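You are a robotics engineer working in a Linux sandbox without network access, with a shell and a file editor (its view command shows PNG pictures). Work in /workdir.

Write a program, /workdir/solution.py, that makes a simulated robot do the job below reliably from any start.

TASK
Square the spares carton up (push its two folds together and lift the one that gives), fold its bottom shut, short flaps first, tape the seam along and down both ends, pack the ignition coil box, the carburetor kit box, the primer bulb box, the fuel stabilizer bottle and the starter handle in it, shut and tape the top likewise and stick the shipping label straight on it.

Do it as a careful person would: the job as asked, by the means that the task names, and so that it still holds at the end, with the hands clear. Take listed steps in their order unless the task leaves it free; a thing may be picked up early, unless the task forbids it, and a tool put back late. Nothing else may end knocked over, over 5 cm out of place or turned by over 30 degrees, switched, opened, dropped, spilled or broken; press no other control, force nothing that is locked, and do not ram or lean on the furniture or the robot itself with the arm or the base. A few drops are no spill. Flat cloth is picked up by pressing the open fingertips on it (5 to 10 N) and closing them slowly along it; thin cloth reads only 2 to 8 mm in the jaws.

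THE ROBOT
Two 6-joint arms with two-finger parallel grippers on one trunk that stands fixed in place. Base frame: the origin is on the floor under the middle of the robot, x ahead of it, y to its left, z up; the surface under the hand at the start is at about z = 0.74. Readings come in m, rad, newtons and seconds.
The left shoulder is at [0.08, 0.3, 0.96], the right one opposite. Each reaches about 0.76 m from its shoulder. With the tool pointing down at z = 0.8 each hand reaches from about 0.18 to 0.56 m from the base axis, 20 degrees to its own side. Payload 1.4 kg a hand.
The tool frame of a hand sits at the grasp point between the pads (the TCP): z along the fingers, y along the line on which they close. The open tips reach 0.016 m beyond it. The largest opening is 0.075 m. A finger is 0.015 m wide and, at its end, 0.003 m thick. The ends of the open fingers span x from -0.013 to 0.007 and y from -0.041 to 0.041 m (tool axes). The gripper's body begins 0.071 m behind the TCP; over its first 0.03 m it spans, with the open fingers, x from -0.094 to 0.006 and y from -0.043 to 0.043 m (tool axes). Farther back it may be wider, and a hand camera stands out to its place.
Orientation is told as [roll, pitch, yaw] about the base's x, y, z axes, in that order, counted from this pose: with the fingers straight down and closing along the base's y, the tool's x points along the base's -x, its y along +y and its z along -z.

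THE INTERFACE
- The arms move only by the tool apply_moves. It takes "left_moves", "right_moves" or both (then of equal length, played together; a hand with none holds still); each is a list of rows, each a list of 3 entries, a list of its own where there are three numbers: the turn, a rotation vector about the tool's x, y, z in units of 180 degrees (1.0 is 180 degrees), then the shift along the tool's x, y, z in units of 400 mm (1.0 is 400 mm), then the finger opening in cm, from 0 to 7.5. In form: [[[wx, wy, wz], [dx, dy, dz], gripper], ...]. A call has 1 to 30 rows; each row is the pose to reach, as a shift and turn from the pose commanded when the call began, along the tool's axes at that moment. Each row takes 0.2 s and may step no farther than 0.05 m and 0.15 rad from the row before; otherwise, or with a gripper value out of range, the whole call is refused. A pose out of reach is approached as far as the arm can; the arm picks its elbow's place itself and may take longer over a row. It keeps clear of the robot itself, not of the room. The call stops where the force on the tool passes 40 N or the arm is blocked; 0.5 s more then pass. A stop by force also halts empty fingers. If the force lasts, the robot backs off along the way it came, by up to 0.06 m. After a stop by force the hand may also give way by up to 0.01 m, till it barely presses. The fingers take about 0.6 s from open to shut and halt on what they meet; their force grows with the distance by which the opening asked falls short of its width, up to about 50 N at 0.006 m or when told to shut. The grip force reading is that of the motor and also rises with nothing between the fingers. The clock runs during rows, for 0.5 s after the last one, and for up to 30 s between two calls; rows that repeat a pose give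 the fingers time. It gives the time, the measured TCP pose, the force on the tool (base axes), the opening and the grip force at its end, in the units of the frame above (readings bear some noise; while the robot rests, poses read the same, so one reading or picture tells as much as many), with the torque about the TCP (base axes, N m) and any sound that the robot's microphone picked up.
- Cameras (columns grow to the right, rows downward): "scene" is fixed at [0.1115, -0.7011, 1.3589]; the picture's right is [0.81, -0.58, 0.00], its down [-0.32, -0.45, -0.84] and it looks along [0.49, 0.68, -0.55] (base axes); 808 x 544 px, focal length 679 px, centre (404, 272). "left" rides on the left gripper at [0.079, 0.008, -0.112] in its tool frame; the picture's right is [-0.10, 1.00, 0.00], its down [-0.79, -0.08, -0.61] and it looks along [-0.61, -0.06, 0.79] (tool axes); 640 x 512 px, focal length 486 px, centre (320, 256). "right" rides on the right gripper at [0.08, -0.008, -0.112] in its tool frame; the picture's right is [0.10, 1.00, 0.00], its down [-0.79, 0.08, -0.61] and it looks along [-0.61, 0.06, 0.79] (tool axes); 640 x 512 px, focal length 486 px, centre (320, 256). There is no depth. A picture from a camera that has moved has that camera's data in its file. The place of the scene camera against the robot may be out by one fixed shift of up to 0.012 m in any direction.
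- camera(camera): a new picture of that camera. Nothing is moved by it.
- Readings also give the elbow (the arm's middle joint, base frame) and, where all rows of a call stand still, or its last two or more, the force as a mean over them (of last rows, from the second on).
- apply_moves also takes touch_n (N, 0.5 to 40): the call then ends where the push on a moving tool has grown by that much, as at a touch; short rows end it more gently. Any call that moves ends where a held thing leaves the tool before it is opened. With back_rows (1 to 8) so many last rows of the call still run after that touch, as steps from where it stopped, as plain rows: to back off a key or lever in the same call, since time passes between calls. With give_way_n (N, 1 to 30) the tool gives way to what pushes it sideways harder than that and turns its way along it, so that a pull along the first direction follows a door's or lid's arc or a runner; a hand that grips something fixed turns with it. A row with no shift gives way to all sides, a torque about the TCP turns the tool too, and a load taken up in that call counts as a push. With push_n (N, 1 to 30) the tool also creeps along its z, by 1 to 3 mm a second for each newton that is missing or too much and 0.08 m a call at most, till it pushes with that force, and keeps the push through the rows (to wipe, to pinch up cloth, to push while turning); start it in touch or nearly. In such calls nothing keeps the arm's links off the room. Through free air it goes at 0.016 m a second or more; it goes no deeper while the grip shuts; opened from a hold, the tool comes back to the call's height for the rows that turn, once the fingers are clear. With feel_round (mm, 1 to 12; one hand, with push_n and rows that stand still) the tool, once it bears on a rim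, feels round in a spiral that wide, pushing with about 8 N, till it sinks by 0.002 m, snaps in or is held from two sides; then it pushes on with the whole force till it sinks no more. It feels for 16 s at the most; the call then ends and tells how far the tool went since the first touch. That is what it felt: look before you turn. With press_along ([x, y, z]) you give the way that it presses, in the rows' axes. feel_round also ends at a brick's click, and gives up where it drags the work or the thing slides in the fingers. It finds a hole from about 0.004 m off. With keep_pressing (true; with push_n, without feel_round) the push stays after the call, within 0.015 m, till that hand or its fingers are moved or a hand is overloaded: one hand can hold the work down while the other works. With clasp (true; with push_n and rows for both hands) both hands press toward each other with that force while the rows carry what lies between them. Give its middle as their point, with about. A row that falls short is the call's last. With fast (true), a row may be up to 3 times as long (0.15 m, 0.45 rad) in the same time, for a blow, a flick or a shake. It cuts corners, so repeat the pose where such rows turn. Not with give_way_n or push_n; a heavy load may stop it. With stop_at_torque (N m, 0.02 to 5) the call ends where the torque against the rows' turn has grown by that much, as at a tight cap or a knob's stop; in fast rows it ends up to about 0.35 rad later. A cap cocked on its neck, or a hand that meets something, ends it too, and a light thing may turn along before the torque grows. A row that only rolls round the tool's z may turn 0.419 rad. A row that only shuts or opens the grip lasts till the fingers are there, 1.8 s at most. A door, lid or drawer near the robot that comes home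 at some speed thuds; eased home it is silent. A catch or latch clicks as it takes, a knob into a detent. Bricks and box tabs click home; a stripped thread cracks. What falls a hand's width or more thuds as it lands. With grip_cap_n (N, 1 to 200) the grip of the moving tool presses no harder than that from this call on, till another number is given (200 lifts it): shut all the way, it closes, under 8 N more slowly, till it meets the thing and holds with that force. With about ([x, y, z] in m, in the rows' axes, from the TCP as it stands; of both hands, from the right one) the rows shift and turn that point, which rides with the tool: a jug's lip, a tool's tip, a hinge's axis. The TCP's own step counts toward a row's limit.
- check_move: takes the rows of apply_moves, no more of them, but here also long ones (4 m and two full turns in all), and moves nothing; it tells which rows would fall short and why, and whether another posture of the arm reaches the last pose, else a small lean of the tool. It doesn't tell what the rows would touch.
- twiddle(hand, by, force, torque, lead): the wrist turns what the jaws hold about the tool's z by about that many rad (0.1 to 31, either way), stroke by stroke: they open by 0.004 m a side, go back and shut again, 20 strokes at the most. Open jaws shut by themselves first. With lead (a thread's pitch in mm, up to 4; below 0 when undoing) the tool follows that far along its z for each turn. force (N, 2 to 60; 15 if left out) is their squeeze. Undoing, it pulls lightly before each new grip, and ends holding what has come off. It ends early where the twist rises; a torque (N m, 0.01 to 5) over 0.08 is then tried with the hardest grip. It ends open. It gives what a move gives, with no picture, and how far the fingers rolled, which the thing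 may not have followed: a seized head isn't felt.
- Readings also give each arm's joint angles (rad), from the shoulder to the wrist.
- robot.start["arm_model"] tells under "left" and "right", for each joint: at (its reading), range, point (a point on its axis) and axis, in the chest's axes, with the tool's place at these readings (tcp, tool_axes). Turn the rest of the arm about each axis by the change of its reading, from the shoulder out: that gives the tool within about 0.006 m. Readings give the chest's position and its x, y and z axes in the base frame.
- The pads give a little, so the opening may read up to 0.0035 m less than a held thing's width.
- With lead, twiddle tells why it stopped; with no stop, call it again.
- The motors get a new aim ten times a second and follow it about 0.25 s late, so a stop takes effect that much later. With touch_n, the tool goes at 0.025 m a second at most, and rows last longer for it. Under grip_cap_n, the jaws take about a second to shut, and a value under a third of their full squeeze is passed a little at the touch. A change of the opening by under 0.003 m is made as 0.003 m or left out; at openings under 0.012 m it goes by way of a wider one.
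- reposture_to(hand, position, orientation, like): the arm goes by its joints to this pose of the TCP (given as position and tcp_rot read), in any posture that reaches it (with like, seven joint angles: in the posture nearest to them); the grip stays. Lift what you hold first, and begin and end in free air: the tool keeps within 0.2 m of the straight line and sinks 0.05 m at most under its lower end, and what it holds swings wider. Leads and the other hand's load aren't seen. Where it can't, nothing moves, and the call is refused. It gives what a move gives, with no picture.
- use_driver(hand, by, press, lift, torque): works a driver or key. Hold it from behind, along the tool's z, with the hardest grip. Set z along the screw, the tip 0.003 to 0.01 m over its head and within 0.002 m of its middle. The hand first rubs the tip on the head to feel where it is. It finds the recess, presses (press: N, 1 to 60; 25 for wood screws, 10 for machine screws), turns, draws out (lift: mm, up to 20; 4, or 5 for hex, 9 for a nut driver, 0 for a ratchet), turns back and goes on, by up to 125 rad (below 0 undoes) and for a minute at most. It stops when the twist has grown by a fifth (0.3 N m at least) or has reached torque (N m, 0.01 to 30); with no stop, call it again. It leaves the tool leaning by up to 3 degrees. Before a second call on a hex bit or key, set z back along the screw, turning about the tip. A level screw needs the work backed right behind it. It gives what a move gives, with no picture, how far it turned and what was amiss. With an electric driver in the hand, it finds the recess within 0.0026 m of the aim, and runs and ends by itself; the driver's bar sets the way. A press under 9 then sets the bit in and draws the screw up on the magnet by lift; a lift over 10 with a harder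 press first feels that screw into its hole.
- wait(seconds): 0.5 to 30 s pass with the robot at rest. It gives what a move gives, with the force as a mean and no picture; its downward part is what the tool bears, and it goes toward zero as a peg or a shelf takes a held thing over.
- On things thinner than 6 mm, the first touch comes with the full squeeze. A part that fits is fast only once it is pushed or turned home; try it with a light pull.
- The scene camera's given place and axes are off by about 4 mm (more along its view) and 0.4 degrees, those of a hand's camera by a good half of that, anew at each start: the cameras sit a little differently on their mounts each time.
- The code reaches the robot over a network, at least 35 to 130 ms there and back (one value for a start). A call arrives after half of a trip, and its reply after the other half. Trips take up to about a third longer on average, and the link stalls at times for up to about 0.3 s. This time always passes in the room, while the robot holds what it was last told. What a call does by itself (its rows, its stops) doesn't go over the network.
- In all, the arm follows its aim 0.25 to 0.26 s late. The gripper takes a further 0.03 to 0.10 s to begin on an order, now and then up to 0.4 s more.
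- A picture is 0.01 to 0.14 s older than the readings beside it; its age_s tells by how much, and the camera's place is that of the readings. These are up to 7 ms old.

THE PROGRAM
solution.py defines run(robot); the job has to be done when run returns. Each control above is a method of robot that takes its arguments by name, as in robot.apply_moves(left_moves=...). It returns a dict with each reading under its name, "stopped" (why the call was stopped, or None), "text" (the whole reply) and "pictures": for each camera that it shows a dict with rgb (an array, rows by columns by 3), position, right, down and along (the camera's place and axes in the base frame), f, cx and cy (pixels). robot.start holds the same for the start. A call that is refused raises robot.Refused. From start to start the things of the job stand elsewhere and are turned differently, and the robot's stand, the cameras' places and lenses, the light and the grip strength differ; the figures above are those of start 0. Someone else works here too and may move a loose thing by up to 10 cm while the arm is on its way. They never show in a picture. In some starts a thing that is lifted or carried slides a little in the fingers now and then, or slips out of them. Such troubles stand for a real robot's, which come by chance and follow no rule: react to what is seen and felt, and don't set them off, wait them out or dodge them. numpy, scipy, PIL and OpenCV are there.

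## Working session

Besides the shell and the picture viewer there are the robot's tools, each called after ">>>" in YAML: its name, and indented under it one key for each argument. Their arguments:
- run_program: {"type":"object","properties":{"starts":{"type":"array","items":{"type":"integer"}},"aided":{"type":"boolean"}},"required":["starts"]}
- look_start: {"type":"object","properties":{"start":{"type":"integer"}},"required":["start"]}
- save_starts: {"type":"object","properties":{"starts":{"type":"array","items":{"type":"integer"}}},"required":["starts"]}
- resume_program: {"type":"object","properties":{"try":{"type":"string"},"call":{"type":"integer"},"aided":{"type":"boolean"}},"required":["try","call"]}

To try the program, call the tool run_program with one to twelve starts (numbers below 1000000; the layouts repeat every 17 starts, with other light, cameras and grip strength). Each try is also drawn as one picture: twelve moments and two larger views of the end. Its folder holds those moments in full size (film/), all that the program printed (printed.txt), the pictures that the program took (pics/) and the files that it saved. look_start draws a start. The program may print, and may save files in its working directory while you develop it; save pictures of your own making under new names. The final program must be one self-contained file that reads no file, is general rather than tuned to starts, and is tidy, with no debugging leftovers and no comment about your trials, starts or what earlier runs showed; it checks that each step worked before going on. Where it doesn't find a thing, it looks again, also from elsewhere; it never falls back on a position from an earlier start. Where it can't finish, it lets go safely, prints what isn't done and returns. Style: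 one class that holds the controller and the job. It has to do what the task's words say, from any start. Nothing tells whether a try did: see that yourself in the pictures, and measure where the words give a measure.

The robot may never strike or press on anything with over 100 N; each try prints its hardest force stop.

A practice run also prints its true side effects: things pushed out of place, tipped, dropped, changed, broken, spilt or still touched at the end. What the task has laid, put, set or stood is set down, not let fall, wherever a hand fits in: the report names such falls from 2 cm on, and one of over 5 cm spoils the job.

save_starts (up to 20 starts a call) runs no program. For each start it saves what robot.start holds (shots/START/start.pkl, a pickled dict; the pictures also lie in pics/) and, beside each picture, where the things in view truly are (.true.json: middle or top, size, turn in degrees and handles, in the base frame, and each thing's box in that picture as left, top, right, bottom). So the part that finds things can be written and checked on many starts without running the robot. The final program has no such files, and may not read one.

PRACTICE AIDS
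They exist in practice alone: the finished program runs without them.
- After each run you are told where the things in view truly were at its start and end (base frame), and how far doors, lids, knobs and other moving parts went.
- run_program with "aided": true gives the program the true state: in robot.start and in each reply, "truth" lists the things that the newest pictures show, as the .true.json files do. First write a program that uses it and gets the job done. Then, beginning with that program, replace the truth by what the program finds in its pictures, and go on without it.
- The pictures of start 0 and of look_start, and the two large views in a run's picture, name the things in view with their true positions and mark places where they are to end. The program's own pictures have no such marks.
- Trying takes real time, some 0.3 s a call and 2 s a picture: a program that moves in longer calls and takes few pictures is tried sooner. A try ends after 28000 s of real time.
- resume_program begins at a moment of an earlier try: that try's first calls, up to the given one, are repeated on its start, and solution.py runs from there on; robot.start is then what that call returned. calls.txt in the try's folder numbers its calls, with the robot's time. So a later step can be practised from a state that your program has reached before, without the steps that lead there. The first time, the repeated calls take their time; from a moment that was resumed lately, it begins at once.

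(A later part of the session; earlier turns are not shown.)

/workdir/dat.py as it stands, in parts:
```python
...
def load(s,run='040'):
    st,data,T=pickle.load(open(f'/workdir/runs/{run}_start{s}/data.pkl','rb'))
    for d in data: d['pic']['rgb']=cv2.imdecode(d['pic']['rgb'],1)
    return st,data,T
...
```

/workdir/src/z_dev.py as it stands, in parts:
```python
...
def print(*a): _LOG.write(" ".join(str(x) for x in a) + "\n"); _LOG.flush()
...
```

```bash
cd /workdir && cat src/d_move.py src/e_square.py
```

```text
class Packer:
    """The controller of both arms, and the job."""

    def __init__(self, robot):
        self.robot, self.reading = robot, robot.start
        chest, chest_axes = np.array(self.reading["chest position"]), np.array(self.reading["chest axes"])
        self.arm = {h: make_arm(self.reading["arm_model"][h], chest, chest_axes) for h in HANDS}
        self.hand = {h: SimpleNamespace(grip=7.5, contact=TIP, weight=0.0, middle=ZERO, held=np.zeros((0, 4)))
                     for h in HANDS}
        self.turns, self.random = tool_turns(), np.random.default_rng(0)
        self.things, self.carton = {}, None
        for h in HANDS:
            self.resync(h)

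    # ------------------------------------------------------------ where the arms are

    def angles(self, h):
        return np.array(self.reading[h + "_joint angles"])[JOINTS]

    def commanded(self, h):
        """The pose that the motors are aiming at, from the torques that they give."""
        arm, q = self.arm[h], self.angles(h)
        p, _, P, A = forward(arm, q)
        torques = joint_torques(P, A, p, self.reading[h + "_ft_force"]) + A @ self.reading[h + "_wrist_torque"]
        p, R, _, _ = forward(arm, q - torques / STIFFNESS)
        return p[0], R[0]

    def read_pose(self, h):
        turned = Rotation.from_euler("xyz", self.reading[h + "_tcp_rot"]).as_matrix()
        return np.array(self.reading[h + "_position"]), turned @ DOWN

    def load_torques(self, h, q, push):
        """The torques about the joints of what the hand carries and of the answer to its push."""
        hand = self.hand[h]
        p, R, P, A = forward(self.arm[h], q)
        return joint_torques(P, A, p + R @ hand.middle, -hand.weight * UP) - joint_torques(P, A, p + R @ hand.contact, push)

    def posture(self, h):
        """The joint angles as they truly are."""
        arm, q = self.arm[h], self.angles(h)
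        return q + arm.error[:6] + FLEX * (own_weight(arm, q) + self.load_torques(h, q, self.hand[h].push))[0]

    def pose_at(self, h, q):
        p, R, _, _ = forward(self.arm[h], q)
        return p[0] + self.arm[h].error[6:9], R[0]

    def pose(self, h):
        return self.pose_at(h, self.posture(h))

    def aim(self, h):
        return self.pose_at(h, self.hand[h].q)

    def point(self, h):
        """Where the point that the hand works with is."""
        p, R = self.pose(h)
        return p + R @ self.hand[h].contact

    def felt(self, h):
        """The force with which the hand pushes, from how far it has stayed behind its aim."""
        hand = self.hand[h]
        p, R, P, A = forward(self.arm[h], hand.q)
        levers = np.cross(A[0], p + R @ hand.contact - P[0]) / (STIFFNESS * FRICTION)[:, None]
        return hand.push + np.linalg.lstsq(levers, (hand.q - self.posture(h)) / FRICTION, rcond=None)[0]

    def solve(self, h, p, R):
        return inverse(self.arm[h], p - self.arm[h].error[6:9], R)

    def resync(self, h):
        hand = self.hand[h]
        hand.push, hand.lag, hand.trim = ZERO, np.zeros(6), np.zeros(6)
        hand.q, hand.command = self.posture(h), self.read_pose(h)

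    # ------------------------------------------------------------ moving

    def play(self, rows, **options):
        """Runs {hand: (postures, grips, pushes)}, with aims that make up for load, friction and the arms' errors."""
        aims, lags = {}, {}
        for h, (q, grip, push) in rows.items():
            arm, hand = self.arm[h], self.hand[h]
            load, lags[h] = self.load_torques(h, q, push), [hand.lag]
            for step in np.diff(q, axis=0, prepend=[hand.q]):
                lags[h].append(np.clip(lags[h][-1] + step / 0.002, -1, 1))
            motors = (q - arm.error[:6] - FLEX * (own_weight(arm, q) + load) - load / STIFFNESS
                      + FRICTION * lags[h][1:] + hand.trim)
            p, R, _, _ = forward(arm, np.clip(motors, arm.range[:, 0] + 0.01, arm.range[:, 1] - 0.01))
            aims[h] = np.r_[[hand.command[0]], p], np.r_[[hand.command[1]], R]
        shifts = {h: np.diff(p, axis=0) for h, (p, _) in aims.items()}
        turns = {h: rotvec_of(R[:-1].transpose(0, 2, 1) @ R[1:]) for h, (_, R) in aims.items()}
        parts = np.max([np.maximum(norm(shifts[h]) / 0.048, norm(turns[h]) / 0.145) for h in rows], 0).astype(int) + 1
        index, share = np.repeat(np.arange(len(parts)), parts), np.concatenate([np.arange(1, n + 1) / n for n in parts])
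        aims = {h: (p[index] + shifts[h][index] * share[:, None], R[index] @ turn(turns[h][index] * share[:, None]))
                for h, (p, R) in aims.items()}
        first = 0
        while first < len(index):
            steps = {}
            for h, (p, R) in aims.items():
                p0, R0 = self.hand[h].command
                steps[h] = rotvec_of(R0.T @ R[first:first + 30]) / np.pi, (p[first:first + 30] - p0) @ R0 / 0.4
            wide = np.flatnonzero(np.max([norm(w) for w, _ in steps.values()], 0) > 0.9)
            count = wide[0] if len(wide) else min(30, len(index) - first)
            self.reading = self.robot.apply_moves(**options, **{
                h + "_moves": [[w[k].tolist(), d[k].tolist(), float(rows[h][1][index[first + k]])] for k in range(count)]
                for h, (w, d) in steps.items()})
            short = re.search(r"out of reach.*?row (\d+)", self.reading["text"])
            first += int(short[1]) if short else count
            for h, (q, grip, push) in rows.items():
                hand, k = self.hand[h], index[first - 1]
                hand.q, hand.grip, hand.push, hand.lag = q[k], grip[k], push[k], lags[h][k + 1]
                hand.command = aims[h][0][first - 1], aims[h][1][first - 1]
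            reset = [h for h in HANDS if self.reading["stopped"] or f"{h} hand out of reach" in self.reading["text"]]
            for h in reset:
                self.resync(h)
            if reset:
                return False
        return True

    def move(self, ways, speed=0.12, hold=0, **options):
        """Moves along straight lines through {hand: [(p, R, grip, push), ...]}; what is left out or None stays."""
        last = {h: (*self.aim(h), self.hand[h].grip, self.hand[h].push) for h in ways}
        rows = {h: [] for h in ways}
        for i in range(max(len(way) for way in ways.values())):
            ends = {}
            for h, way in ways.items():
                given = (*way[min(i, len(way) - 1)], None, None, None)
                ends[h] = [old if new is None else new for old, new in zip(last[h], given)]
            turns = {h: rotvec_of(last[h][1].T @ ends[h][1]) for h in ways}
            count = 1 + int(max(max(norm(ends[h][0] - last[h][0]) / (0.2 * speed), norm(turns[h]) / min(0.12, 2 * speed),
                                    norm(ends[h][3] - last[h][3]) / 2.5) for h in ways))
            for h, share in product(ways, np.arange(1, count + 1) / count):
                (p0, R0, _, f0), (p1, _, grip, f1) = last[h], ends[h]
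                rows[h].append((p0 + (p1 - p0) * share, R0 @ turn(turns[h] * share), grip, f0 + (f1 - f0) * share))
            last = ends
        for h in ways:
            p, R, grip, push = (np.array(part) for part in zip(*rows[h] + rows[h][-1:] * hold))
            q, margin = self.solve(h, p, R)
            if margin.min() < min(-0.04, margin[0] - 0.02):
                raise RuntimeError(f"the {h} hand can't reach where it has to go")
            rows[h] = q, grip, push
        return self.play(rows, **options)

    def settle(self, *hands, within=0.0012):
        """Trims the aims till the hands have come to rest where they should."""
        for _ in range(3):
            rows = {}
            for h in hands:
                hand, (p, R) = self.hand[h], self.aim(h)
                if norm(self.point(h) - p - R @ hand.contact) > within:
                    miss = hand.q - self.posture(h)
                    hand.trim = hand.trim + np.where(np.abs(miss) > 0.0015, miss, 0)
                    rows[h] = np.array([hand.q] * 2), [hand.grip] * 2, np.array([hand.push] * 2)
            if not rows or not self.play(rows):
                return

    def nudge(self, h, shift=ZERO, grip=None, push=None, **options):
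        return self.move({h: [(self.aim(h)[0] + shift, None, grip, push)]}, **options)

    def wait(self, seconds):
        self.reading = self.robot.wait(seconds=seconds)

    # ------------------------------------------------------------ keeping clear

    def obstacles(self, *without):
        things = {name: moved(SHAPES[name], thing.origin, thing.axes) for name, thing in self.things.items()}
        things["carton"] = panels(self.carton) if self.carton else []
        return FURNITURE + [box for name, boxes in things.items() if name not in without for box in boxes]

    def balls(self, h, q=None, grip=None):
        hand = self.hand[h]
        carried = np.r_[hand_balls(SIDE[h], hand.grip if grip is None else grip), hand.held]
        return arm_balls(self.arm[h], hand.q if q is None else q, carried)

    @staticmethod
    def gaps(balls, boxes, other=None):
        """How far each ball (n, m) is from the boxes and from the other arm's balls."""
        centres, radii = balls
        low, high = centres.min((0, 1)) - 0.09, centres.max((0, 1)) + 0.09
        near = [b for b in boxes if (np.abs(b[0] - (low + high) / 2) < (high - low) / 2 + np.abs(b[1]) @ b[2]).all()]
        gap = box_distance(centres, near).min(-1) if near else np.full(centres.shape[:2], 0.1)
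        if other is not None:
            there, sizes = other[0][0], other[1]
            square = (centres ** 2).sum(-1)[..., None] - 2 * centres @ there.T + (there ** 2).sum(-1)
            gap = np.minimum(gap, (np.sqrt(np.maximum(square, 0)) - sizes).min(-1) - 0.008)
        hand = centres[:, :-ARM_BALLS]
        columns = np.hypot(hand[..., 0] - COLUMN[0], np.abs(hand[..., 1]) - COLUMN[1]) - 0.075
        gap[:, :-ARM_BALLS] = np.minimum(gap[:, :-ARM_BALLS], columns + np.maximum(hand[..., 2] - 1.05, 0))
        return gap - radii

    def ease(self, h, p, R, grip, boxes, touched=(), other=None):
        """Rates tool poses: 1 and more is at ease, under 0 is out of reach or in the way of something.

        The fingertips may touch the boxes named so, and the rest of the hand needs less room the nearer it is to them."""
        q, margin = self.solve(h, p, R)
        rating = (margin - 0.02) / 0.12
        for chunk in np.array_split(np.flatnonzero(rating > 0), 1 + (rating > 0).sum() // 200):
            if len(chunk):
                balls = self.balls(h, q[chunk], grip)
                away = norm(balls[0][0][:, None] - balls[0][0][:4]).min(1)
                need = np.minimum(0.002 + 0.2 * away, 0.015)
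                room = np.minimum(self.gaps(balls, boxes, other) / np.maximum(need, 0.006),
                                  np.where(away > 0, (self.gaps(balls, touched) + 0.001) / need, 9))
                rating[chunk] = np.minimum(rating[chunk], room.min(1))
        return rating

    def best(self, h, stages, costs, grip=0):
        """The best candidate and its worth. A stage: the candidates' poses, the boxes to avoid and to touch, other balls."""
        rating = np.full(len(costs), 1.3)
        for p, R, *_ in stages:
            rating = np.minimum(rating, (self.solve(h, p, R)[1] - 0.02) / 0.12)
        order = np.argsort(costs - rating)
        order = order[rating[order] > 0]
        found, worth = None, -np.inf
        for first in range(0, len(order), 150):
            keep = order[first:first + 150]
            for p, R, *around in stages:
                keep = keep[(rating[keep] > 0) & (rating[keep] - costs[keep] > worth)]
                if len(keep):
                    rating[keep] = np.minimum(rating[keep], self.ease(h, p[keep], R[keep], grip, *around))
            for k in keep[rating[keep] > 0]:
                if rating[k] - costs[k] > worth:
                    found, worth = k, rating[k] - costs[k]
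        return found, worth

    def route(self, h, goal, grip, without=()):
        """Postures that lead to the goal posture clear of everything, or None."""
        start, boxes, other = self.hand[h].q, self.obstacles(*without), self.balls(OTHER[h])
        grip, limits = max(grip, self.hand[h].grip), self.arm[h].range
        ends = self.balls(h, np.array([start, goal]), grip)
        end_gaps = self.gaps(ends, boxes, other)

        def line(a, b):
            return np.linspace(a, b, int(np.abs(b - a).max() / 0.04) + 2)[1:]

        def free(a, b):
            balls = self.balls(h, line(a, b), grip)
            need = np.min([gap - 0.002 + 0.15 * norm(balls[0] - at) for at, gap in zip(ends[0], end_gaps)], 0)
            return np.logical_and.accumulate((self.gaps(balls, boxes, other) > np.minimum(need, 0.022)).all(1))

        def backed_off(q):
            p, R = self.pose_at(h, q)
            shifts = [d * way for d in (0.04, 0.08, 0.15) for way in (UP, -R[:, 2], unit(UP - R[:, 2]))]
            near, margin = self.solve(h, p + np.array(shifts), np.array([R] * len(shifts)))
            return [[q]] + [[q, n] for n in near[margin > 0.02] if free(q, n)[-1]]

        def length(nodes):
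            return np.abs(np.diff(nodes, axis=0) * vec(2, 2, 1.5, 1, 1, 0.8)).max(1).sum()

        def grow(tree, toward):
            branch = min(tree, key=lambda way: np.abs(way[-1] - toward).sum())
            steps = free(branch[-1], toward)
            if steps.any():
                tree.append(branch + [line(branch[-1], toward)[steps][-1]])
            return steps[-1]

        def search():
            trees = backed_off(start), backed_off(goal)
            for way in sorted((a + [b[-1]] + b[::-1] for a, b in product(*trees)), key=length):
                if all(free(a, b)[-1] for a, b in zip(way, way[1:])):
                    return way
            for i in range(400):
                a, b = trees[i % 2], trees[1 - i % 2]
                around = (a[-1][-1], (start + goal) / 2)[self.random.integers(2)] + vec(0, -0.15, -0.15, 0.15, 0, 0)
                grow(a, np.clip(self.random.normal(around, 0.45), limits[:, 0] + 0.05, limits[:, 1] - 0.05))
                if grow(b, a[-1][-1]):
                    return trees[0][-1] + trees[1][-1][::-1]
            return None

        if free(start, goal)[-1]:
            return line(start, goal)
        way, found = search(), []
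        while way and len(way) > 1:
            skip = next((k for k in range(len(way) - 1, 1, -1) if free(way[0], way[k])[-1]), 1)
            found, way = found + list(line(way[0], way[skip])), way[skip:]
        return np.array(found) if found else None

    def travel(self, h, p, R, grip=None, without=()):
        """Takes a hand to a pose through free air."""
        hand = self.hand[h]
        grip = hand.grip if grip is None else grip
        goal, margin = self.solve(h, p, R)
        for _ in range(3):
            way = self.route(h, goal[0], grip, without) if margin[0] > -0.02 else None
            if way is None:
                break
            way = np.r_[[hand.q], way]
            places, axes, _, _ = forward(self.arm[h], way)
            steps = np.max([norm(np.diff(places, axis=0)) / 0.045, np.abs(np.diff(way, axis=0)).max(1) / 0.14,
                            norm(rotvec_of(axes[:-1].transpose(0, 2, 1) @ axes[1:])) / 0.135], 0)
            run = np.r_[0, np.cumsum(steps + 1e-9)]
            at = np.r_[np.linspace(0, max(run[-1] - 0.4, 0), int(run[-1]) + 2)[1:], run[-1]]
            q = np.stack([np.interp(at, run, joint) for joint in way.T], 1)
            hand.trim = np.zeros(6)
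            if self.play({h: (q, [grip] * len(q), np.zeros((len(q), 3)))}):
                return
        raise RuntimeError(f"the {h} hand found no free way")

    def reach(self, ways):
        """Takes both hands to the beginnings of their ways, in whichever order works."""
        for first in sorted(ways, key=lambda h: -norm(self.aim(h)[0] - ways[OTHER[h]][0][0]))[::-1]:
            if self.route(first, self.solve(first, *ways[first][0][:2])[0][0], ways[first][0][2]) is not None:
                break
        else:
            self.park(OTHER[first])
        for h in (first, OTHER[first]):
            self.travel(h, *ways[h][0][:3])

    def park(self, h):
        out = 35 * SIDE[h]
        self.travel(h, COLUMN * vec(1, SIDE[h], 1) + 0.25 * level(out) + 1.05 * UP, about(UP, out) @ about(Y, -25) @ DOWN)

    # ------------------------------------------------------------ squaring the carton up

    @staticmethod
    def fold_pose(carton, h, skew, gap=0.0, rise=0.0, push=ZERO):
        """The pose in which a hand's shut tips bear with their leading corner on its fold of the lying carton."""
        along = level(heading(carton.axes[:, 0]))
        tip = (carton.origin + carton.axes[:, 1] * WIDTH / 2) * vec(1, 1, 0) + (TABLE + rise) * UP
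        tip = tip - SIDE[h] * (LENGTH / 2 + 0.003 + gap) * along
        if h == "right":
            tip = tip + WIDTH * (along * cos(skew) + UP * sin(skew)) + 0.0015 * UP
        lean = np.interp(skew, [110, 150], [66, 78]) if h == "right" else 60
        R = frame(SIDE[h] * along * cos(lean) - UP * sin(lean), np.cross(along, UP))
        return tip - R @ TIP, R, 0, push

    def square_worth(self, carton):
        boxes = self.obstacles("carton")[1:]
        poses = [(h, skew, gap) for h in HANDS for skew, gap in ((0, 0.015), (45, 0), (90, 0), (140, 0))]
        return min(self.ease(h, *self.fold_pose(carton, h, skew, gap)[:2], 0, boxes, FURNITURE[:0])[0] for h, skew, gap in poses)

    def square(self, rise, force):
        """Pushes the folds together, lifts the right one, and bends the walls past square so that they stay."""
        carton, off = self.carton, {h: np.zeros(3) for h in HANDS}
        along = level(heading(carton.axes[:, 0]))
        across, skew = np.cross(UP, along), carton.skew if carton.skew > 8 else 2

        def at(h, *args, **options):
            p, *rest = self.fold_pose(carton, h, *args, **options)
            return p + off[h], *rest

        def miss(h, skew):
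            p, R = at(h, skew)[:2]
            return self.point(h) - p - R @ TIP

        def lift(skews, speed):
            """Takes the right fold along its arc, and tells whether it has come along."""
            ways = {"left": [], "right": []}
            for skew in skews:
                wall = along * cos(skew) + UP * sin(skew)
                push = np.interp(skew, [2, 12], [0, 2]) * np.cross(wall, across) - wall * np.interp(skew, [20, 90], [force, 8])
                ways["left"].append(at("left", 0, push=-along * (push @ along) - 4 * UP))
                ways["right"].append(at("right", skew, push=push))
            moved_on = self.move(ways, speed=speed)
            spot = WIDTH * wall + miss("right", skew) - along * (miss("left", 0) @ along)
            off["right"] -= 0.3 * across * (spot @ across)
            print("   lift %d: r %.4f skew %.0f" % (skew, norm(spot), np.degrees(np.arctan2(spot[2], spot @ along))), self.felt("right").round(1), (1e3 * miss("left", 0)).round(1))
            return moved_on and abs(np.hypot(spot @ along, spot[2]) - WIDTH) < 0.011

        self.reach({h: [at(h, skew, 0.015, 0.03)] for h in HANDS})
        self.move({h: [at(h, skew, 0.014, 0.004)] for h in HANDS}, speed=0.06)
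        self.move({h: [at(h, skew, 0.014, -0.005 * (h == "right"), -4 * UP * (h == "left" or skew < 8))] for h in HANDS}, speed=0.03, hold=2)
        if skew < 8:
            off["right"][2] = miss("right", 0)[2] + rise - WIDTH * sin(skew)
        self.move({"left": [at("left", 0, 0.004, push=along - 4 * UP)], "right": [at("right", skew, 0.008)]}, speed=0.03, hold=1)
        self.settle("right", within=0.001)
        self.move({"left": [at("left", 0, push=4 * along - 4 * UP)], "right": [at("right", skew, -0.014)]}, speed=0.02, hold=1)
        self.rep()
        for h in HANDS:
            off[h] += along * (miss(h, skew) @ along)
        steps = [([skew], 0.02)] + [(np.arange(max(a, skew), b + 1, 5), speed) for a, b, speed in (
            (5, 10, 0.015), (15, 25, 0.03), (30, 45, 0.05), (50, 70, 0.06), (75, 95, 0.06)) if b > skew]
        if abs((off["right"] - off["left"]) @ along) < 0.016 and all(lift(*step) for step in steps):
            off["right"][2] = 0.002
            self.move({"right": [at("right", 97, push=-6 * UP)]}, hold=1)
            self.move({"left": [at("left", 0, 0.02, 0.02), at("left", 0, 0.1, 0.15)]})
            self.move({"right": [at("right", skew, push=-5 * UP) for skew in range(100, 146, 5)]}, speed=0.05)
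            self.trace("over")
            self.wait(2)
            self.move({"right": [at("right", skew, push=-2 * UP) for skew in range(140, 94, -5)]
                       + [at("right", 90, 0, 0.012), at("right", 85, 0, 0.04)]}, speed=0.05)
            self.carton = altered(carton, skew=87.0)
        else:
            self.move({h: [(None, None, None, ZERO), (self.aim(h)[0] - 0.03 * SIDE[h] * along + 0.02 * UP,)] for h in HANDS}, speed=0.05)
```

```bash
cd /workdir && cat dat.py lay.py e23.py
```

```text
import pickle,cv2,numpy as np,glob
def load(s,run='040'):
    st,data,T=pickle.load(open(f'/workdir/runs/{run}_start{s}/data.pkl','rb'))
    for d in data: d['pic']['rgb']=cv2.imdecode(d['pic']['rgb'],1)
    return st,data,T
def sheet(ims,cols,w,out='/workdir/v/a.png',names=None):
    h=int(w*.8); ims=[cv2.resize(np.ascontiguousarray(i[:,:,::-1]),(w,h),interpolation=cv2.INTER_AREA) for i in ims]
    for i,n in zip(ims,names or []): cv2.putText(i,str(n),(2,12),0,.45,(0,255,255))
    ims+=[ims[0]*0]*(-len(ims)%cols); cv2.imwrite(out,np.vstack([np.hstack(ims[i:i+cols]) for i in range(0,len(ims),cols)]))
import json,glob,cv2,numpy as np
def truth(s):
    T={}
    for f in glob.glob(f'shots/{s}/pics/*.true.json'):
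        j=json.load(open(f)); j=j if isinstance(j,list) else j.get('things',j)
        for t in j: T[t['name']]=t
    return T
if __name__=='__main__':
  ims=[]
  for s in range(17):
    T=truth(s); im=np.full((300,400,3),255,'u1'); f=lambda p:(int(200-p[1]*300),int(280-p[0]*300))
    def rect(c,sz,yaw,col,off=(0,0)):
        a=np.radians(yaw); R=np.array([[np.cos(a),-np.sin(a)],[np.sin(a),np.cos(a)]])
        P=[f(np.array(c[:2])+R@(np.array([x*sz[0]/2,y*sz[1]/2])+off)) for x,y in((1,1),(1,-1),(-1,-1),(-1,1))]; cv2.polylines(im,[np.array(P)],True,col,1,cv2.LINE_AA)
    rect((.05,0),(.22,.86),0,(150,150,150))
    for y in(.3,-.3): cv2.circle(im,f((.06,y)),int(.53*300),(220,220,220))
    cv2.circle(im,f((.41,-.02)),int(.13*300),(200,200,255))
    for n,t in T.items():
        if n=='spares carton': rect(t['centre'],(.36,.247),t['yaw'],(0,120,200),(.075,0)); rect(t['centre'],(.21,.096),t['yaw'],(0,120,200))
        elif 'carton' in n or 'size' not in t: continue
        elif 'gun' in n: rect(t['centre'],(.31,.12),t['yaw'],(0,0,255))
        else: rect(t['centre'],t['size'],t['yaw'],{'i':(255,0,0),'c':(0,160,0),'p':(0,140,255),'f':(0,0,200)}.get(n[0],(0,0,0)))
    c=json.load(open(glob.glob(f'shots/{s}/pics/*scene.json')[0]))
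    cv2.putText(im,f"{s} cam {np.round(c['position'],2)}",(3,14),0,.45,(0,0,0)); ims.append(im)
  ims+=[ims[0]*0]*3; cv2.imwrite('v/a.png',np.vstack([np.hstack(ims[i:i+5]) for i in range(0,20,5)]))
def viewpoints(d,h,target,dist,steep):
    s=SIDE[h]; C=frame(vec(-.61,-.06*s,.79),vec(-.1*s,1,0))@about(X,-12)
    out=np.array([level(az)*cos(el)+UP*sin(el) for az in range(0,360,20) for el in steep])
    R=(np.array([frame(-o,np.cross(o,UP)) for o in out])[:,None]@turn(np.outer(np.radians(np.arange(0,360,30)),UP))@C.T).reshape(-1,3,3)
    return np.repeat(target+dist*out,12,0)-R@vec(.079,.008*s,-.112),R
def run(robot):
    d=Dev(robot); data=[]; t0=_time.time()
    def shot(c,tag):
        r=d.robot.camera(camera=c); p=dict(r['pictures'][c]); p['rgb']=cv2.imencode('.png',np.ascontiguousarray(p['rgb']))[1]
        data.append(dict(cam=c,tag=tag,pic=p,truth=r.get('truth'),reading={k:v for k,v in d.reading.items() if k not in('pictures','truth','arm_model')}))
    def view(h,target,dist,steep,tag,seen=None):
        P,R=viewpoints(d,h,target,dist,steep); q=d.solve(h,P,R)[0]
        cost=.2*np.abs(q-d.hand[h].q).sum(1) if not seen else -.5*np.min([norm((q-s)*vec(1,1,1,1,1,.6)) for s in seen],0)
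        k,w=d.best(h,[(P,R,d.obstacles(),(),d.balls(OTHER[h]))],cost,7.5)
        if k is None: print('no view',h,tag); return
        try: d.travel(h,P[k],R[k],7.5)
        except RuntimeError as e: print(e); return
        shot(h,tag); print(h,tag,round(w,2),q[k].round(1),d.reading['t'])
        if seen is not None: seen.append(q[k])
    def park(h): d.travel(h,vec(.06,.3*SIDE[h],1.06)+.22*level(35*SIDE[h]),about(UP,35*SIDE[h])@about(Y,-25)@DOWN)
    try:
        d.things['slab']=[(vec(.3,0,.8),np.eye(3),vec(.8,.9,.16))]
        for h in HANDS: park(h)
        shot('scene','scene')
        for h in HANDS:
            for sw,r in((25,.3),(10,.52),(-30,.52),(-45,.3)): view(h,vec(.06,.3*SIDE[h],TABLE)+r*level(sw*SIDE[h]),.48,(50,60,70,80),'survey')
            park(h)
        del d.things['slab']; d.true_things(); d.carton=d.true_carton(d.T); print(d.show(d.carton),list(d.T))
        t=d.T.get('leaflet'); d.things['leaflet']=[(np.array(t['centre']),about(UP,t['yaw']),np.array(t['size'])/2)] if t else [(vec(.72,0,.873),np.eye(3),vec(.12,.35,.133))]
        d.things['low']=[(vec(.3,0,.76),np.eye(3),vec(.8,.9,.06))]
        mid=np.mean([b[0] for b in panels(d.carton)],0)
        for h in HANDS:
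            seen=[]
            for i in range(8): view(h,mid,(.4,.3)[i%2],(35,50,65,80),'cal',seen)
            for n in {'left':['starter handle','fuel stabilizer bottle','primer bulb box','carburetor kit box','ignition coil box'],'right':['red tape gun','shipping label']}[h]:
                if n in d.T: view(h,np.array(d.T[n]['centre']),.3 if 'gun' in n else .25,(50,65,80),n)
            park(h)
    finally:
        st=dict(robot.start); st.pop('pictures'); pickle.dump((st,data,d.T),open('data.pkl','wb')); print('real',_time.time()-t0,t0,d.reading['t'])
```

View /workdir/v/a.png

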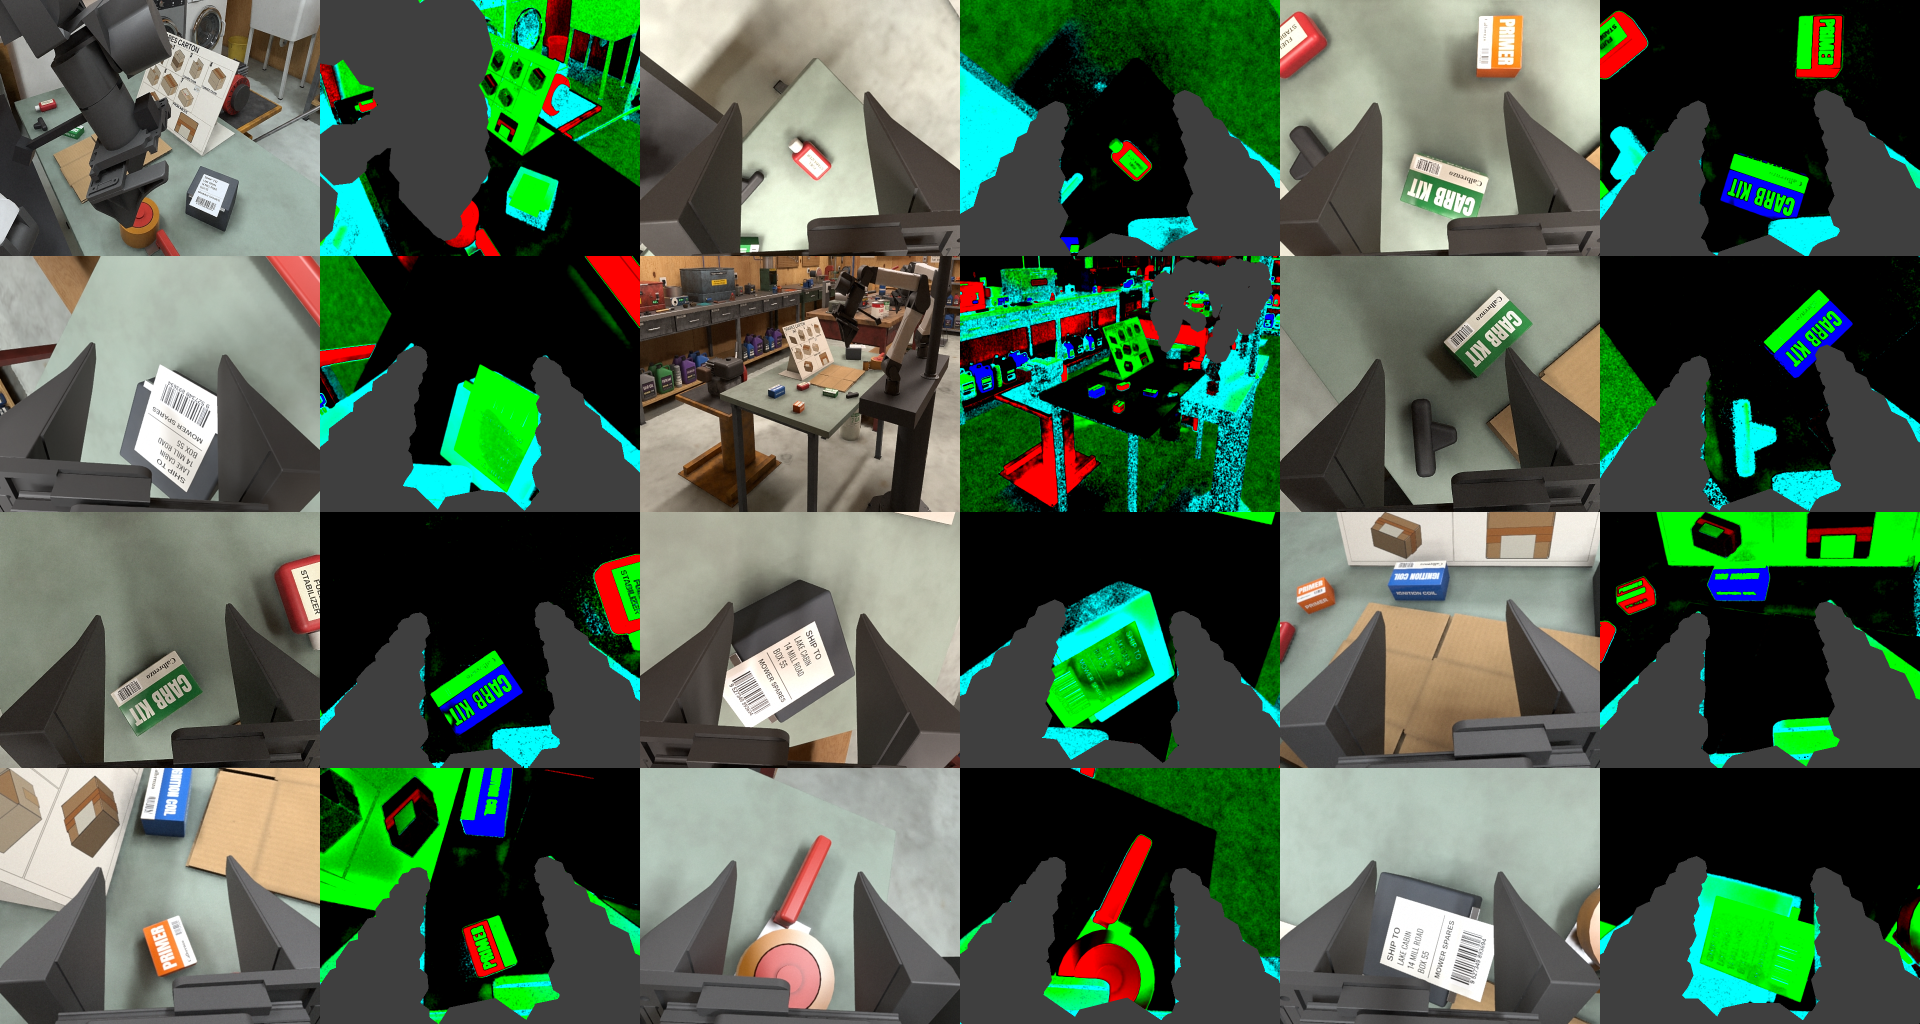

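```bash
cd /workdir && cat src/z_dev.py && python3 - <<'E'
from dat import *
st,data,T=load(5)
print({k:(v if k!='arm_model' else 0) for k,v in st.items() if k not in('text','truth')})
print([(i,d['cam'],d['tag'][:5]) for i,d in enumerate(data)])
print({k:v for k,v in data[3]['pic'].items() if k!='rgb'})
for n,t in T.items(): print(n,{k:v for k,v in t.items() if k!='name'})
E
```

```text
import pickle, os, time as _time
np.set_printoptions(precision=4, suppress=True, linewidth=220)
_LOG = open("log.txt", "w") if os.getcwd() != "/workdir" else __import__("sys").stdout
def print(*a): _LOG.write(" ".join(str(x) for x in a) + "\n"); _LOG.flush()
WN = ["front", "right", "back", "left"]
class Spy:
    def __init__(s, robot, dev): s.robot, s.dev, s.start, s.Refused = robot, dev, robot.start, robot.Refused
    def __getattr__(s, name):
        def call(**kw):
            r = getattr(s.robot, name)(**kw); s.dev.n += 1; s.dev.upd(r)
            if r.get("stopped") or "out of reach" in r.get("text", ""): print("  STOP", s.dev.n, [l for l in r["text"].split("\n") if not l.startswith(("t:", "left_", "right_", "chest", "right joints", "left joints"))])
            elif name != "camera":
                x = [l for l in r["text"].split("\n") if not l.startswith(("t:", "left_", "right_", "chest", "right joints", "left joints", "stops so far"))]
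                if any(x): print("  TEXT", s.dev.n, x)
            return r
        return call
class Dev(Packer):
    def __init__(s, robot, state=None, cal=None):
        s.n = 0; s.k = 0; s.T = {}; s.upd(robot.start)
        start = robot.start
        if "arm_model" not in start: start["arm_model"] = pickle.load(open("/workdir/shots/3/start.pkl", "rb"))["arm_model"]
        super().__init__(Spy(robot, s))
        if state:
            f = open(f"/workdir/runs/{state[0]}/states.pkl", "rb"); got = None
            try:
                while True:
                    n, b = pickle.load(f)
                    if n <= state[1]: got = b
            except EOFError: pass
            s.__dict__.update(pickle.loads(got)); s.n = state[1]
        if cal:
            c = pickle.load(open(f"/workdir/v/cal{cal}.pkl", "rb"))
            for h in HANDS: s.arm[h].error = np.r_[c[h][:6], c[h][12:], c[h][6:12]]; s.resync(h)
    def upd(s, r):
        if r.get("truth"): s.seen = {t["name"]: t for t in r["truth"]}; s.T.update(s.seen)
    def mark(s, name):
        s.wait(0.5); print("MARK", name, "call", s.n, "t", s.reading["t"]); s.save()
    def save(s):
        import io
        s.__dict__.setdefault("_states", {})[s.n] = pickle.dumps({k: v for k, v in s.__dict__.items() if k not in ("robot", "reading", "turns", "_states") and not k.startswith("_")})
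        with open("states.pkl", "ab") as f: pickle.dump((s.n, s._states.pop(s.n)), f)
    def play(s, rows, **kw):
        s.save(); ok = super().play(rows, **kw); s.save(); return ok
    def true_carton(s, T=None):
        T = s.seen if T is None else T
        c = altered(s.carton) if s.carton else make_carton(ZERO, np.eye(3)); c.flaps = c.flaps.copy(); names = {"spares carton": 0}
        for i, w in enumerate(WN):
            if i: names[f"spares carton {w} wall"] = i
            for e, en in enumerate(("bottom", "top")):
                n = f"spares carton {w} {en} flap"; names[n] = 4 + 4 * e + i
                if n in T: c.flaps[e, i] = T[n]["now"]
            if i and f"spares carton {w} wall" in T: a = T[f"spares carton {w} wall"]["now"]; c.skew = 180 - a if i == 2 else a
        c0 = altered(c, origin=ZERO, axes=np.eye(3)); P = panels(c0); A, B = [], []
        for n, k in names.items():
            if n in T:
                A.append(P[k][0]); B.append(T[n]["centre"])
                if k >= 4: A.append(flap_frame(c0, k // 4 - 1, k % 4, 0)[0]); B.append(T[n]["pivot"])
        if len(A) < 4: return None
        A, B = np.array(A), np.array(B); R = Rotation.align_vectors(B - B.mean(0), A - A.mean(0))[0].as_matrix()
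        c.axes, c.origin = R, B.mean(0) - R @ A.mean(0); c.seen = [k for n, k in names.items() if n in T]
        return c
    def show(s, c):
        if c is None: return "unseen"
        z = c.axes[:, 2]; f = lambda e: " ".join("%d" % c.flaps[e, i] if 4 + 4 * e + i in getattr(c, "seen", range(12)) else "?" for i in range(4))
        return f"at {c.origin.round(3)} x {heading(c.axes[:, 0]):.1f} z {z.round(2)} skew {c.skew:.0f} bot [{f(0)}] top [{f(1)}]"
    def rep(s, *hands):
        for h in hands or HANDS:
            (p, R), (a, Ra) = s.pose(h), s.aim(h)
            print(f"  #{s.n} t={s.reading['t']} {h[0]} pt", s.point(h).round(3), "e", (1e3 * (s.point(h) - a - Ra @ s.hand[h].contact)).round(1), "deg", np.degrees(rotvec_of(R @ Ra.T)).round(1), "F", s.reading[h + "_ft_force"], "w", s.reading[h + "_width"], s.reading[h + "_grasp_force"], "cmd", (1e3 * (s.commanded(h)[0] - s.hand[h].command[0])).round(0), np.degrees(rotvec_of(s.commanded(h)[1] @ s.hand[h].command[1].T)).round(1))
    def snap(s, name, *cams):
        s.k += 1; T = {}
        for c in cams or ("scene",):
            p = s.robot.camera(camera=c)["pictures"][c]; T.update(s.seen)
            cv2.imwrite(f"s{s.k:02d}_{name}_{c}.jpg", np.ascontiguousarray(p["rgb"][:, :, ::-1]), [1, 93])
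        c = s.true_carton(T); print("==", name, f"#{s.n}", s.show(c)); return c
    def true_things(s):
        s.things = {}
        for n, t in s.T.items():
            n = n.replace("red ", "")
            if n in SHAPES: s.things[n] = make_thing(vec(*t["centre"][:2], TABLE if n not in SPARES else t["foot_top_z"][0]), about(UP, t["yaw"] + 90 * ('handle' in n)))
        s.things.setdefault("leaflet", make_thing(vec(.72, 0, TABLE), about(UP, -90)))
    def trace(s, name, *cams):
        s.snap(name, "scene", *cams); s.rep()
        if name == "packed": print("   ", [(n[:6], t["centre"], t["yaw"], t["tilt"]) for n, t in s.seen.items() if n in SPARES])
    def sweep(s,works,goal):
        ok=super().sweep(works,goal)
        if getattr(s,'_fake',0):
            s.move({w.hand:[w.at(goal)] for w in works})
            for w in works: w.angle=goal
        return ok or getattr(s,'_fake',0)
    def probe(s):
        if getattr(s,'verbose',0): s.snap('p'); print('     e',[((1e3*(s.point(h)-s.aim(h)[0]-s.aim(h)[1]@s.hand[h].contact)).round(0), s.felt(h).round(1)) for h in HANDS])
    def see_carton(s):
        c = s.snap("see", "scene", "left", "right")
        if c is not None and not getattr(s.robot.robot, "rows", None) == 0: s.carton = c
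    def look_at(d, h, target, az, el, dist, grip=None):
        eye = target + dist * (level(az) * cos(el) + UP * sin(el)); look = unit(target - eye); s = SIDE[h]
        C = frame(vec(-.61, -.06 * s, .79), vec(-.1 * s, 1, 0)) @ about(X, -12)
        R = np.array([frame(look, about(look, a) @ np.cross(look, UP + .01 * X)) @ C.T for a in range(0, 360, 10)]); P = eye - R @ vec(.079, .008 * s, -.112)
        k, w = d.best(h, [(P, R, d.obstacles(), (), d.balls(OTHER[h]))], np.zeros(len(R)))
        if k is None or w<.8 or d.route(h,d.solve(h,P[k],R[k])[0][0],7.5) is None: print("no view", h, az, el); return False
        d.travel(h, P[k], R[k], grip); return True
def resume3(robot, run, call):
    d=Dev(robot,state=(run,call)); d._fake=getattr(robot,'rows',None)==0
    if d._fake:
        for h in HANDS: robot.put(h,*d.hand[h].command)
        d.wait(.5)
    for n,(x,y,a) in {'tape gun':(.409,-.348,90),'label feeder':(.572,-.326,-63),'leaflet':(.759,.044,-93)}.items():
        if n!='tape gun' or not len(d.hand['right'].held): d.things[n]=make_thing(vec(x,y,TABLE),about(UP,a))
    print(d.show(d.carton)); return d
def fresh3(robot):
    d=Dev(robot,cal=3); d.true_things(); d._fake=getattr(robot,'rows',None)==0
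    for n,(x,y,a) in {'tape gun':(.409,-.348,90),'label feeder':(.572,-.326,-63),'leaflet':(.759,.044,-93)}.items():
        d.things[n]=make_thing(vec(x,y,TABLE),about(UP,a))
    t=d.T['spares carton']; A=about(UP,t['yaw'])@np.array([[1.,0,0],[0,0,1],[0,-1,0]])
    d.carton=make_carton(vec(*t['centre'][:2],TABLE+CARD+WIDTH/2),A,2.)
    for rise in ((.0045,15),(.007,18),(.002,20)):
        d.square(*rise); d.see_carton()
        if d.carton.skew>70 or d._fake: break
    if d._fake: d.carton.skew=88
    d.mark('square'); return d
{'stopped': None, 't': 0.0, 'left_position': [0.329, 0.218, 1.0005], 'left_tcp_rot': [-0.016, -0.009, -0.002], 'left_ft_force': [-0.4, 0.1, 0.4], 'left_wrist_torque': [-0.01, -0.06, -0.03], 'left_width': 0.075, 'left_grasp_force': 0.0, 'left_joint angles': [0.25, 0.188, 0.0, 1.538, 1.405, 1.559, 0.25], 'left_elbow': [0.127, 0.2829, 1.2188], 'right_position': [0.3559, -0.4815, 0.9546], 'right_tcp_rot': [-0.024, -0.007, -0.004], 'right_ft_force': [0.1, 0.0, 0.4], 'right_wrist_torque': [0.0, 0.03, -0.01], 'right_width': 0.075, 'right_grasp_force': 0.1, 'right_joint angles': [-0.483, 0.426, 0.0, 1.407, 1.292, 1.588, -0.48], 'right_elbow': [0.174, -0.3599, 1.2], 'chest position': [0.0, -0.0001, 0.96], 'chest axes': [[1.0, 0.0, 0.0], [0.0, 1.0, 0.0], [0.0, 0.0, 1.0]], 'arm_model': 0}
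[(0, 'scene', 'scene'), (1, 'left', 'surve'), (2, 'left', 'surve'), (3, 'left', 'surve'), (4, 'left', 'surve'), (5, 'right', 'surve'), (6, 'right', 'surve'), (7, 'right', 'surve'), (8, 'right', 'surve'), (9, 'left', 'cal'), (10, 'left', 'cal'), (11, 'left', 'cal'), (12, 'left', 'cal'), (13, 'left', 'cal'), (14, 'left', 'cal'), (15, 'left', 'cal'), (16, 'left', 'cal'), (17, 'left', 'start'), (18, 'left', 'fuel '), (19, 'left', 'prime'), (20, 'left', 'carbu'), (21, 'right', 'cal'), (22, 'right', 'cal'), (23, 'right', 'cal'), (24, 'right', 'cal'), (25, 'right', 'cal'), (26, 'right', 'cal'), (27, 'right', 'cal'), (28, 'right', 'cal'), (29, 'right', 'red t'), (30, 'right', 'shipp')]
{'position': array([0.3901, 0.248 , 1.1632]), 'right': array([ 0.7956, -0.3774,  0.4738]), 'down': array([-0.4589, -0.8861,  0.0648]), 'along': array([ 0.3954, -0.269 , -0.8783]), 'f': 486.4, 'cx': 320.0, 'cy': 256.0, 'age_s': 0.08}
spares carton {'centre': [0.417, 0.001, 0.742], 'size': [0.21, 0.096, 0.004], 'yaw': -97.0, 'tilt': 0, 'foot_top_z': [0.74, 0.743]}
ignition coil box {'centre': [0.59, 0.006, 0.758], 'size': [0.085, 0.052, 0.036], 'yaw': 93.0, 'tilt': 0, 'foot_top_z': [0.74, 0.776]}
spares carton inside {'top': [0.375, 0.007, 0.818], 'size': [0.198, 0.138], 'yaw': -97.0}
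carburetor kit box {'centre': [0.467, 0.41, 0.752], 'size': [0.075, 0.048, 0.024], 'yaw': 36.0, 'tilt': 0, 'foot_top_z': [0.74, 0.764]}
primer bulb box {'centre': [0.552, 0.189, 0.756], 'size': [0.05, 0.04, 0.032], 'yaw': -59.0, 'tilt': 0, 'foot_top_z': [0.74, 0.772]}
fuel stabilizer bottle {'centre': [0.445, 0.216, 0.753], 'size': [0.088, 0.044, 0.026], 'yaw': -170.0, 'tilt': 0, 'foot_top_z': [0.74, 0.766]}
starter handle {'centre': [0.311, 0.275, 0.75], 'size': [0.078, 0.044, 0.02], 'yaw': 52.0, 'tilt': 0, 'foot_top_z': [0.74, 0.76]}
shipping label {'centre': [0.534, -0.302, 0.815], 'size': [0.076, 0.114, 0.0], 'yaw': -93.0, 'tilt': 0, 'foot_top_z': [0.814, 0.816]}
red tape gun {'centre': [0.347, -0.401, 0.769], 'size': [0.307, 0.125, 0.058], 'yaw': 79.0, 'tilt': 0, 'foot_top_z': [0.74, 0.798], 'handles': [[0.347, -0.496, 0.769]]}
spares carton left bottom flap {'centre': [0.339, 0.042, 0.748], 'handles': [[0.307, 0.022, 0.749]], 'moves': 'turns', 'axis': [-0.13, -0.99, 0.03], 'pivot': [0.377, 0.037, 0.748], 'now': 0.0, 'shut_open': [90.0, 0.0]}
label feeder {'centre': [0.56, -0.303, 0.777], 'size': [0.12, 0.118, 0.075], 'yaw': -93.0, 'tilt': 0, 'foot_top_z': [0.74, 0.815]}
spares carton left wall {'centre': [0.421, 0.031, 0.748], 'moves': 'turns', 'axis': [-0.99, 0.13, 0.0], 'pivot': [0.411, -0.043, 0.749], 'now': 2.0, 'shut_open': [90.0, 0.0]}
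spares carton front bottom flap {'centre': [0.332, 0.013, 0.742], 'handles': [[0.306, 0.05, 0.742]], 'moves': 'turns', 'axis': [0.13, 0.99, 0.0], 'pivot': [0.369, 0.008, 0.742], 'now': 0.0, 'shut_open': [90.0, 0.0]}
spares carton right wall {'centre': [0.394, -0.177, 0.744], 'moves': 'turns', 'axis': [-0.99, 0.13, 0.0], 'pivot': [0.404, -0.103, 0.743], 'now': 2.0, 'shut_open': [90.0, 0.0]}
spares carton left top flap {'centre': [0.503, 0.021, 0.748], 'handles': [[0.532, 0.017, 0.748]], 'moves': 'turns', 'axis': [0.13, 0.99, -0.03], 'pivot': [0.465, 0.026, 0.748], 'now': 0.0, 'shut_open': [90.0, 0.0]}
spares carton right top flap {'centre': [0.476, -0.188, 0.744], 'handles': [[0.505, -0.191, 0.744]], 'moves': 'turns', 'axis': [-0.13, -0.99, 0.03], 'pivot': [0.438, -0.183, 0.744], 'now': -0.0, 'shut_open': [90.0, 0.0]}
spares carton right bottom flap {'centre': [0.312, -0.166, 0.744], 'handles': [[0.286, -0.139, 0.744]], 'moves': 'turns', 'axis': [0.13, 0.99, -0.03], 'pivot': [0.35, -0.171, 0.744], 'now': -0.0, 'shut_open': [90.0, 0.0]}
spares carton back wall {'centre': [0.398, -0.147, 0.751], 'moves': 'turns', 'axis': [-0.99, 0.13, 0.0], 'pivot': [0.384, -0.251, 0.749], 'now': 178.0, 'shut_open': [90.0, 0.0]}
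spares carton back top flap {'centre': [0.484, -0.158, 0.751], 'handles': [[0.513, -0.162, 0.751]], 'moves': 'turns', 'axis': [0.13, 0.99, 0.0], 'pivot': [0.446, -0.153, 0.751], 'now': 0.0, 'shut_open': [90.0, 0.0]}
spares carton back bottom flap {'centre': [0.312, -0.136, 0.751], 'handles': [[0.278, -0.166, 0.751]], 'moves': 'turns', 'axis': [-0.13, -0.99, 0.0], 'pivot': [0.35, -0.141, 0.751], 'now': 0.0, 'shut_open': [90.0, 0.0]}
spares carton front top flap {'centre': [0.503, -0.01, 0.742], 'handles': [[0.532, -0.013, 0.742]], 'moves': 'turns', 'axis': [-0.13, -0.99, 0.0], 'pivot': [0.465, -0.005, 0.742], 'now': 0.0, 'shut_open': [90.0, 0.0]}
leaflet {'centre': [0.737, -0.039, 0.873], 'size': [0.42, 0.193, 0.265], 'yaw': -90.0, 'tilt': 0, 'foot_top_z': [0.74, 1.005]}
```

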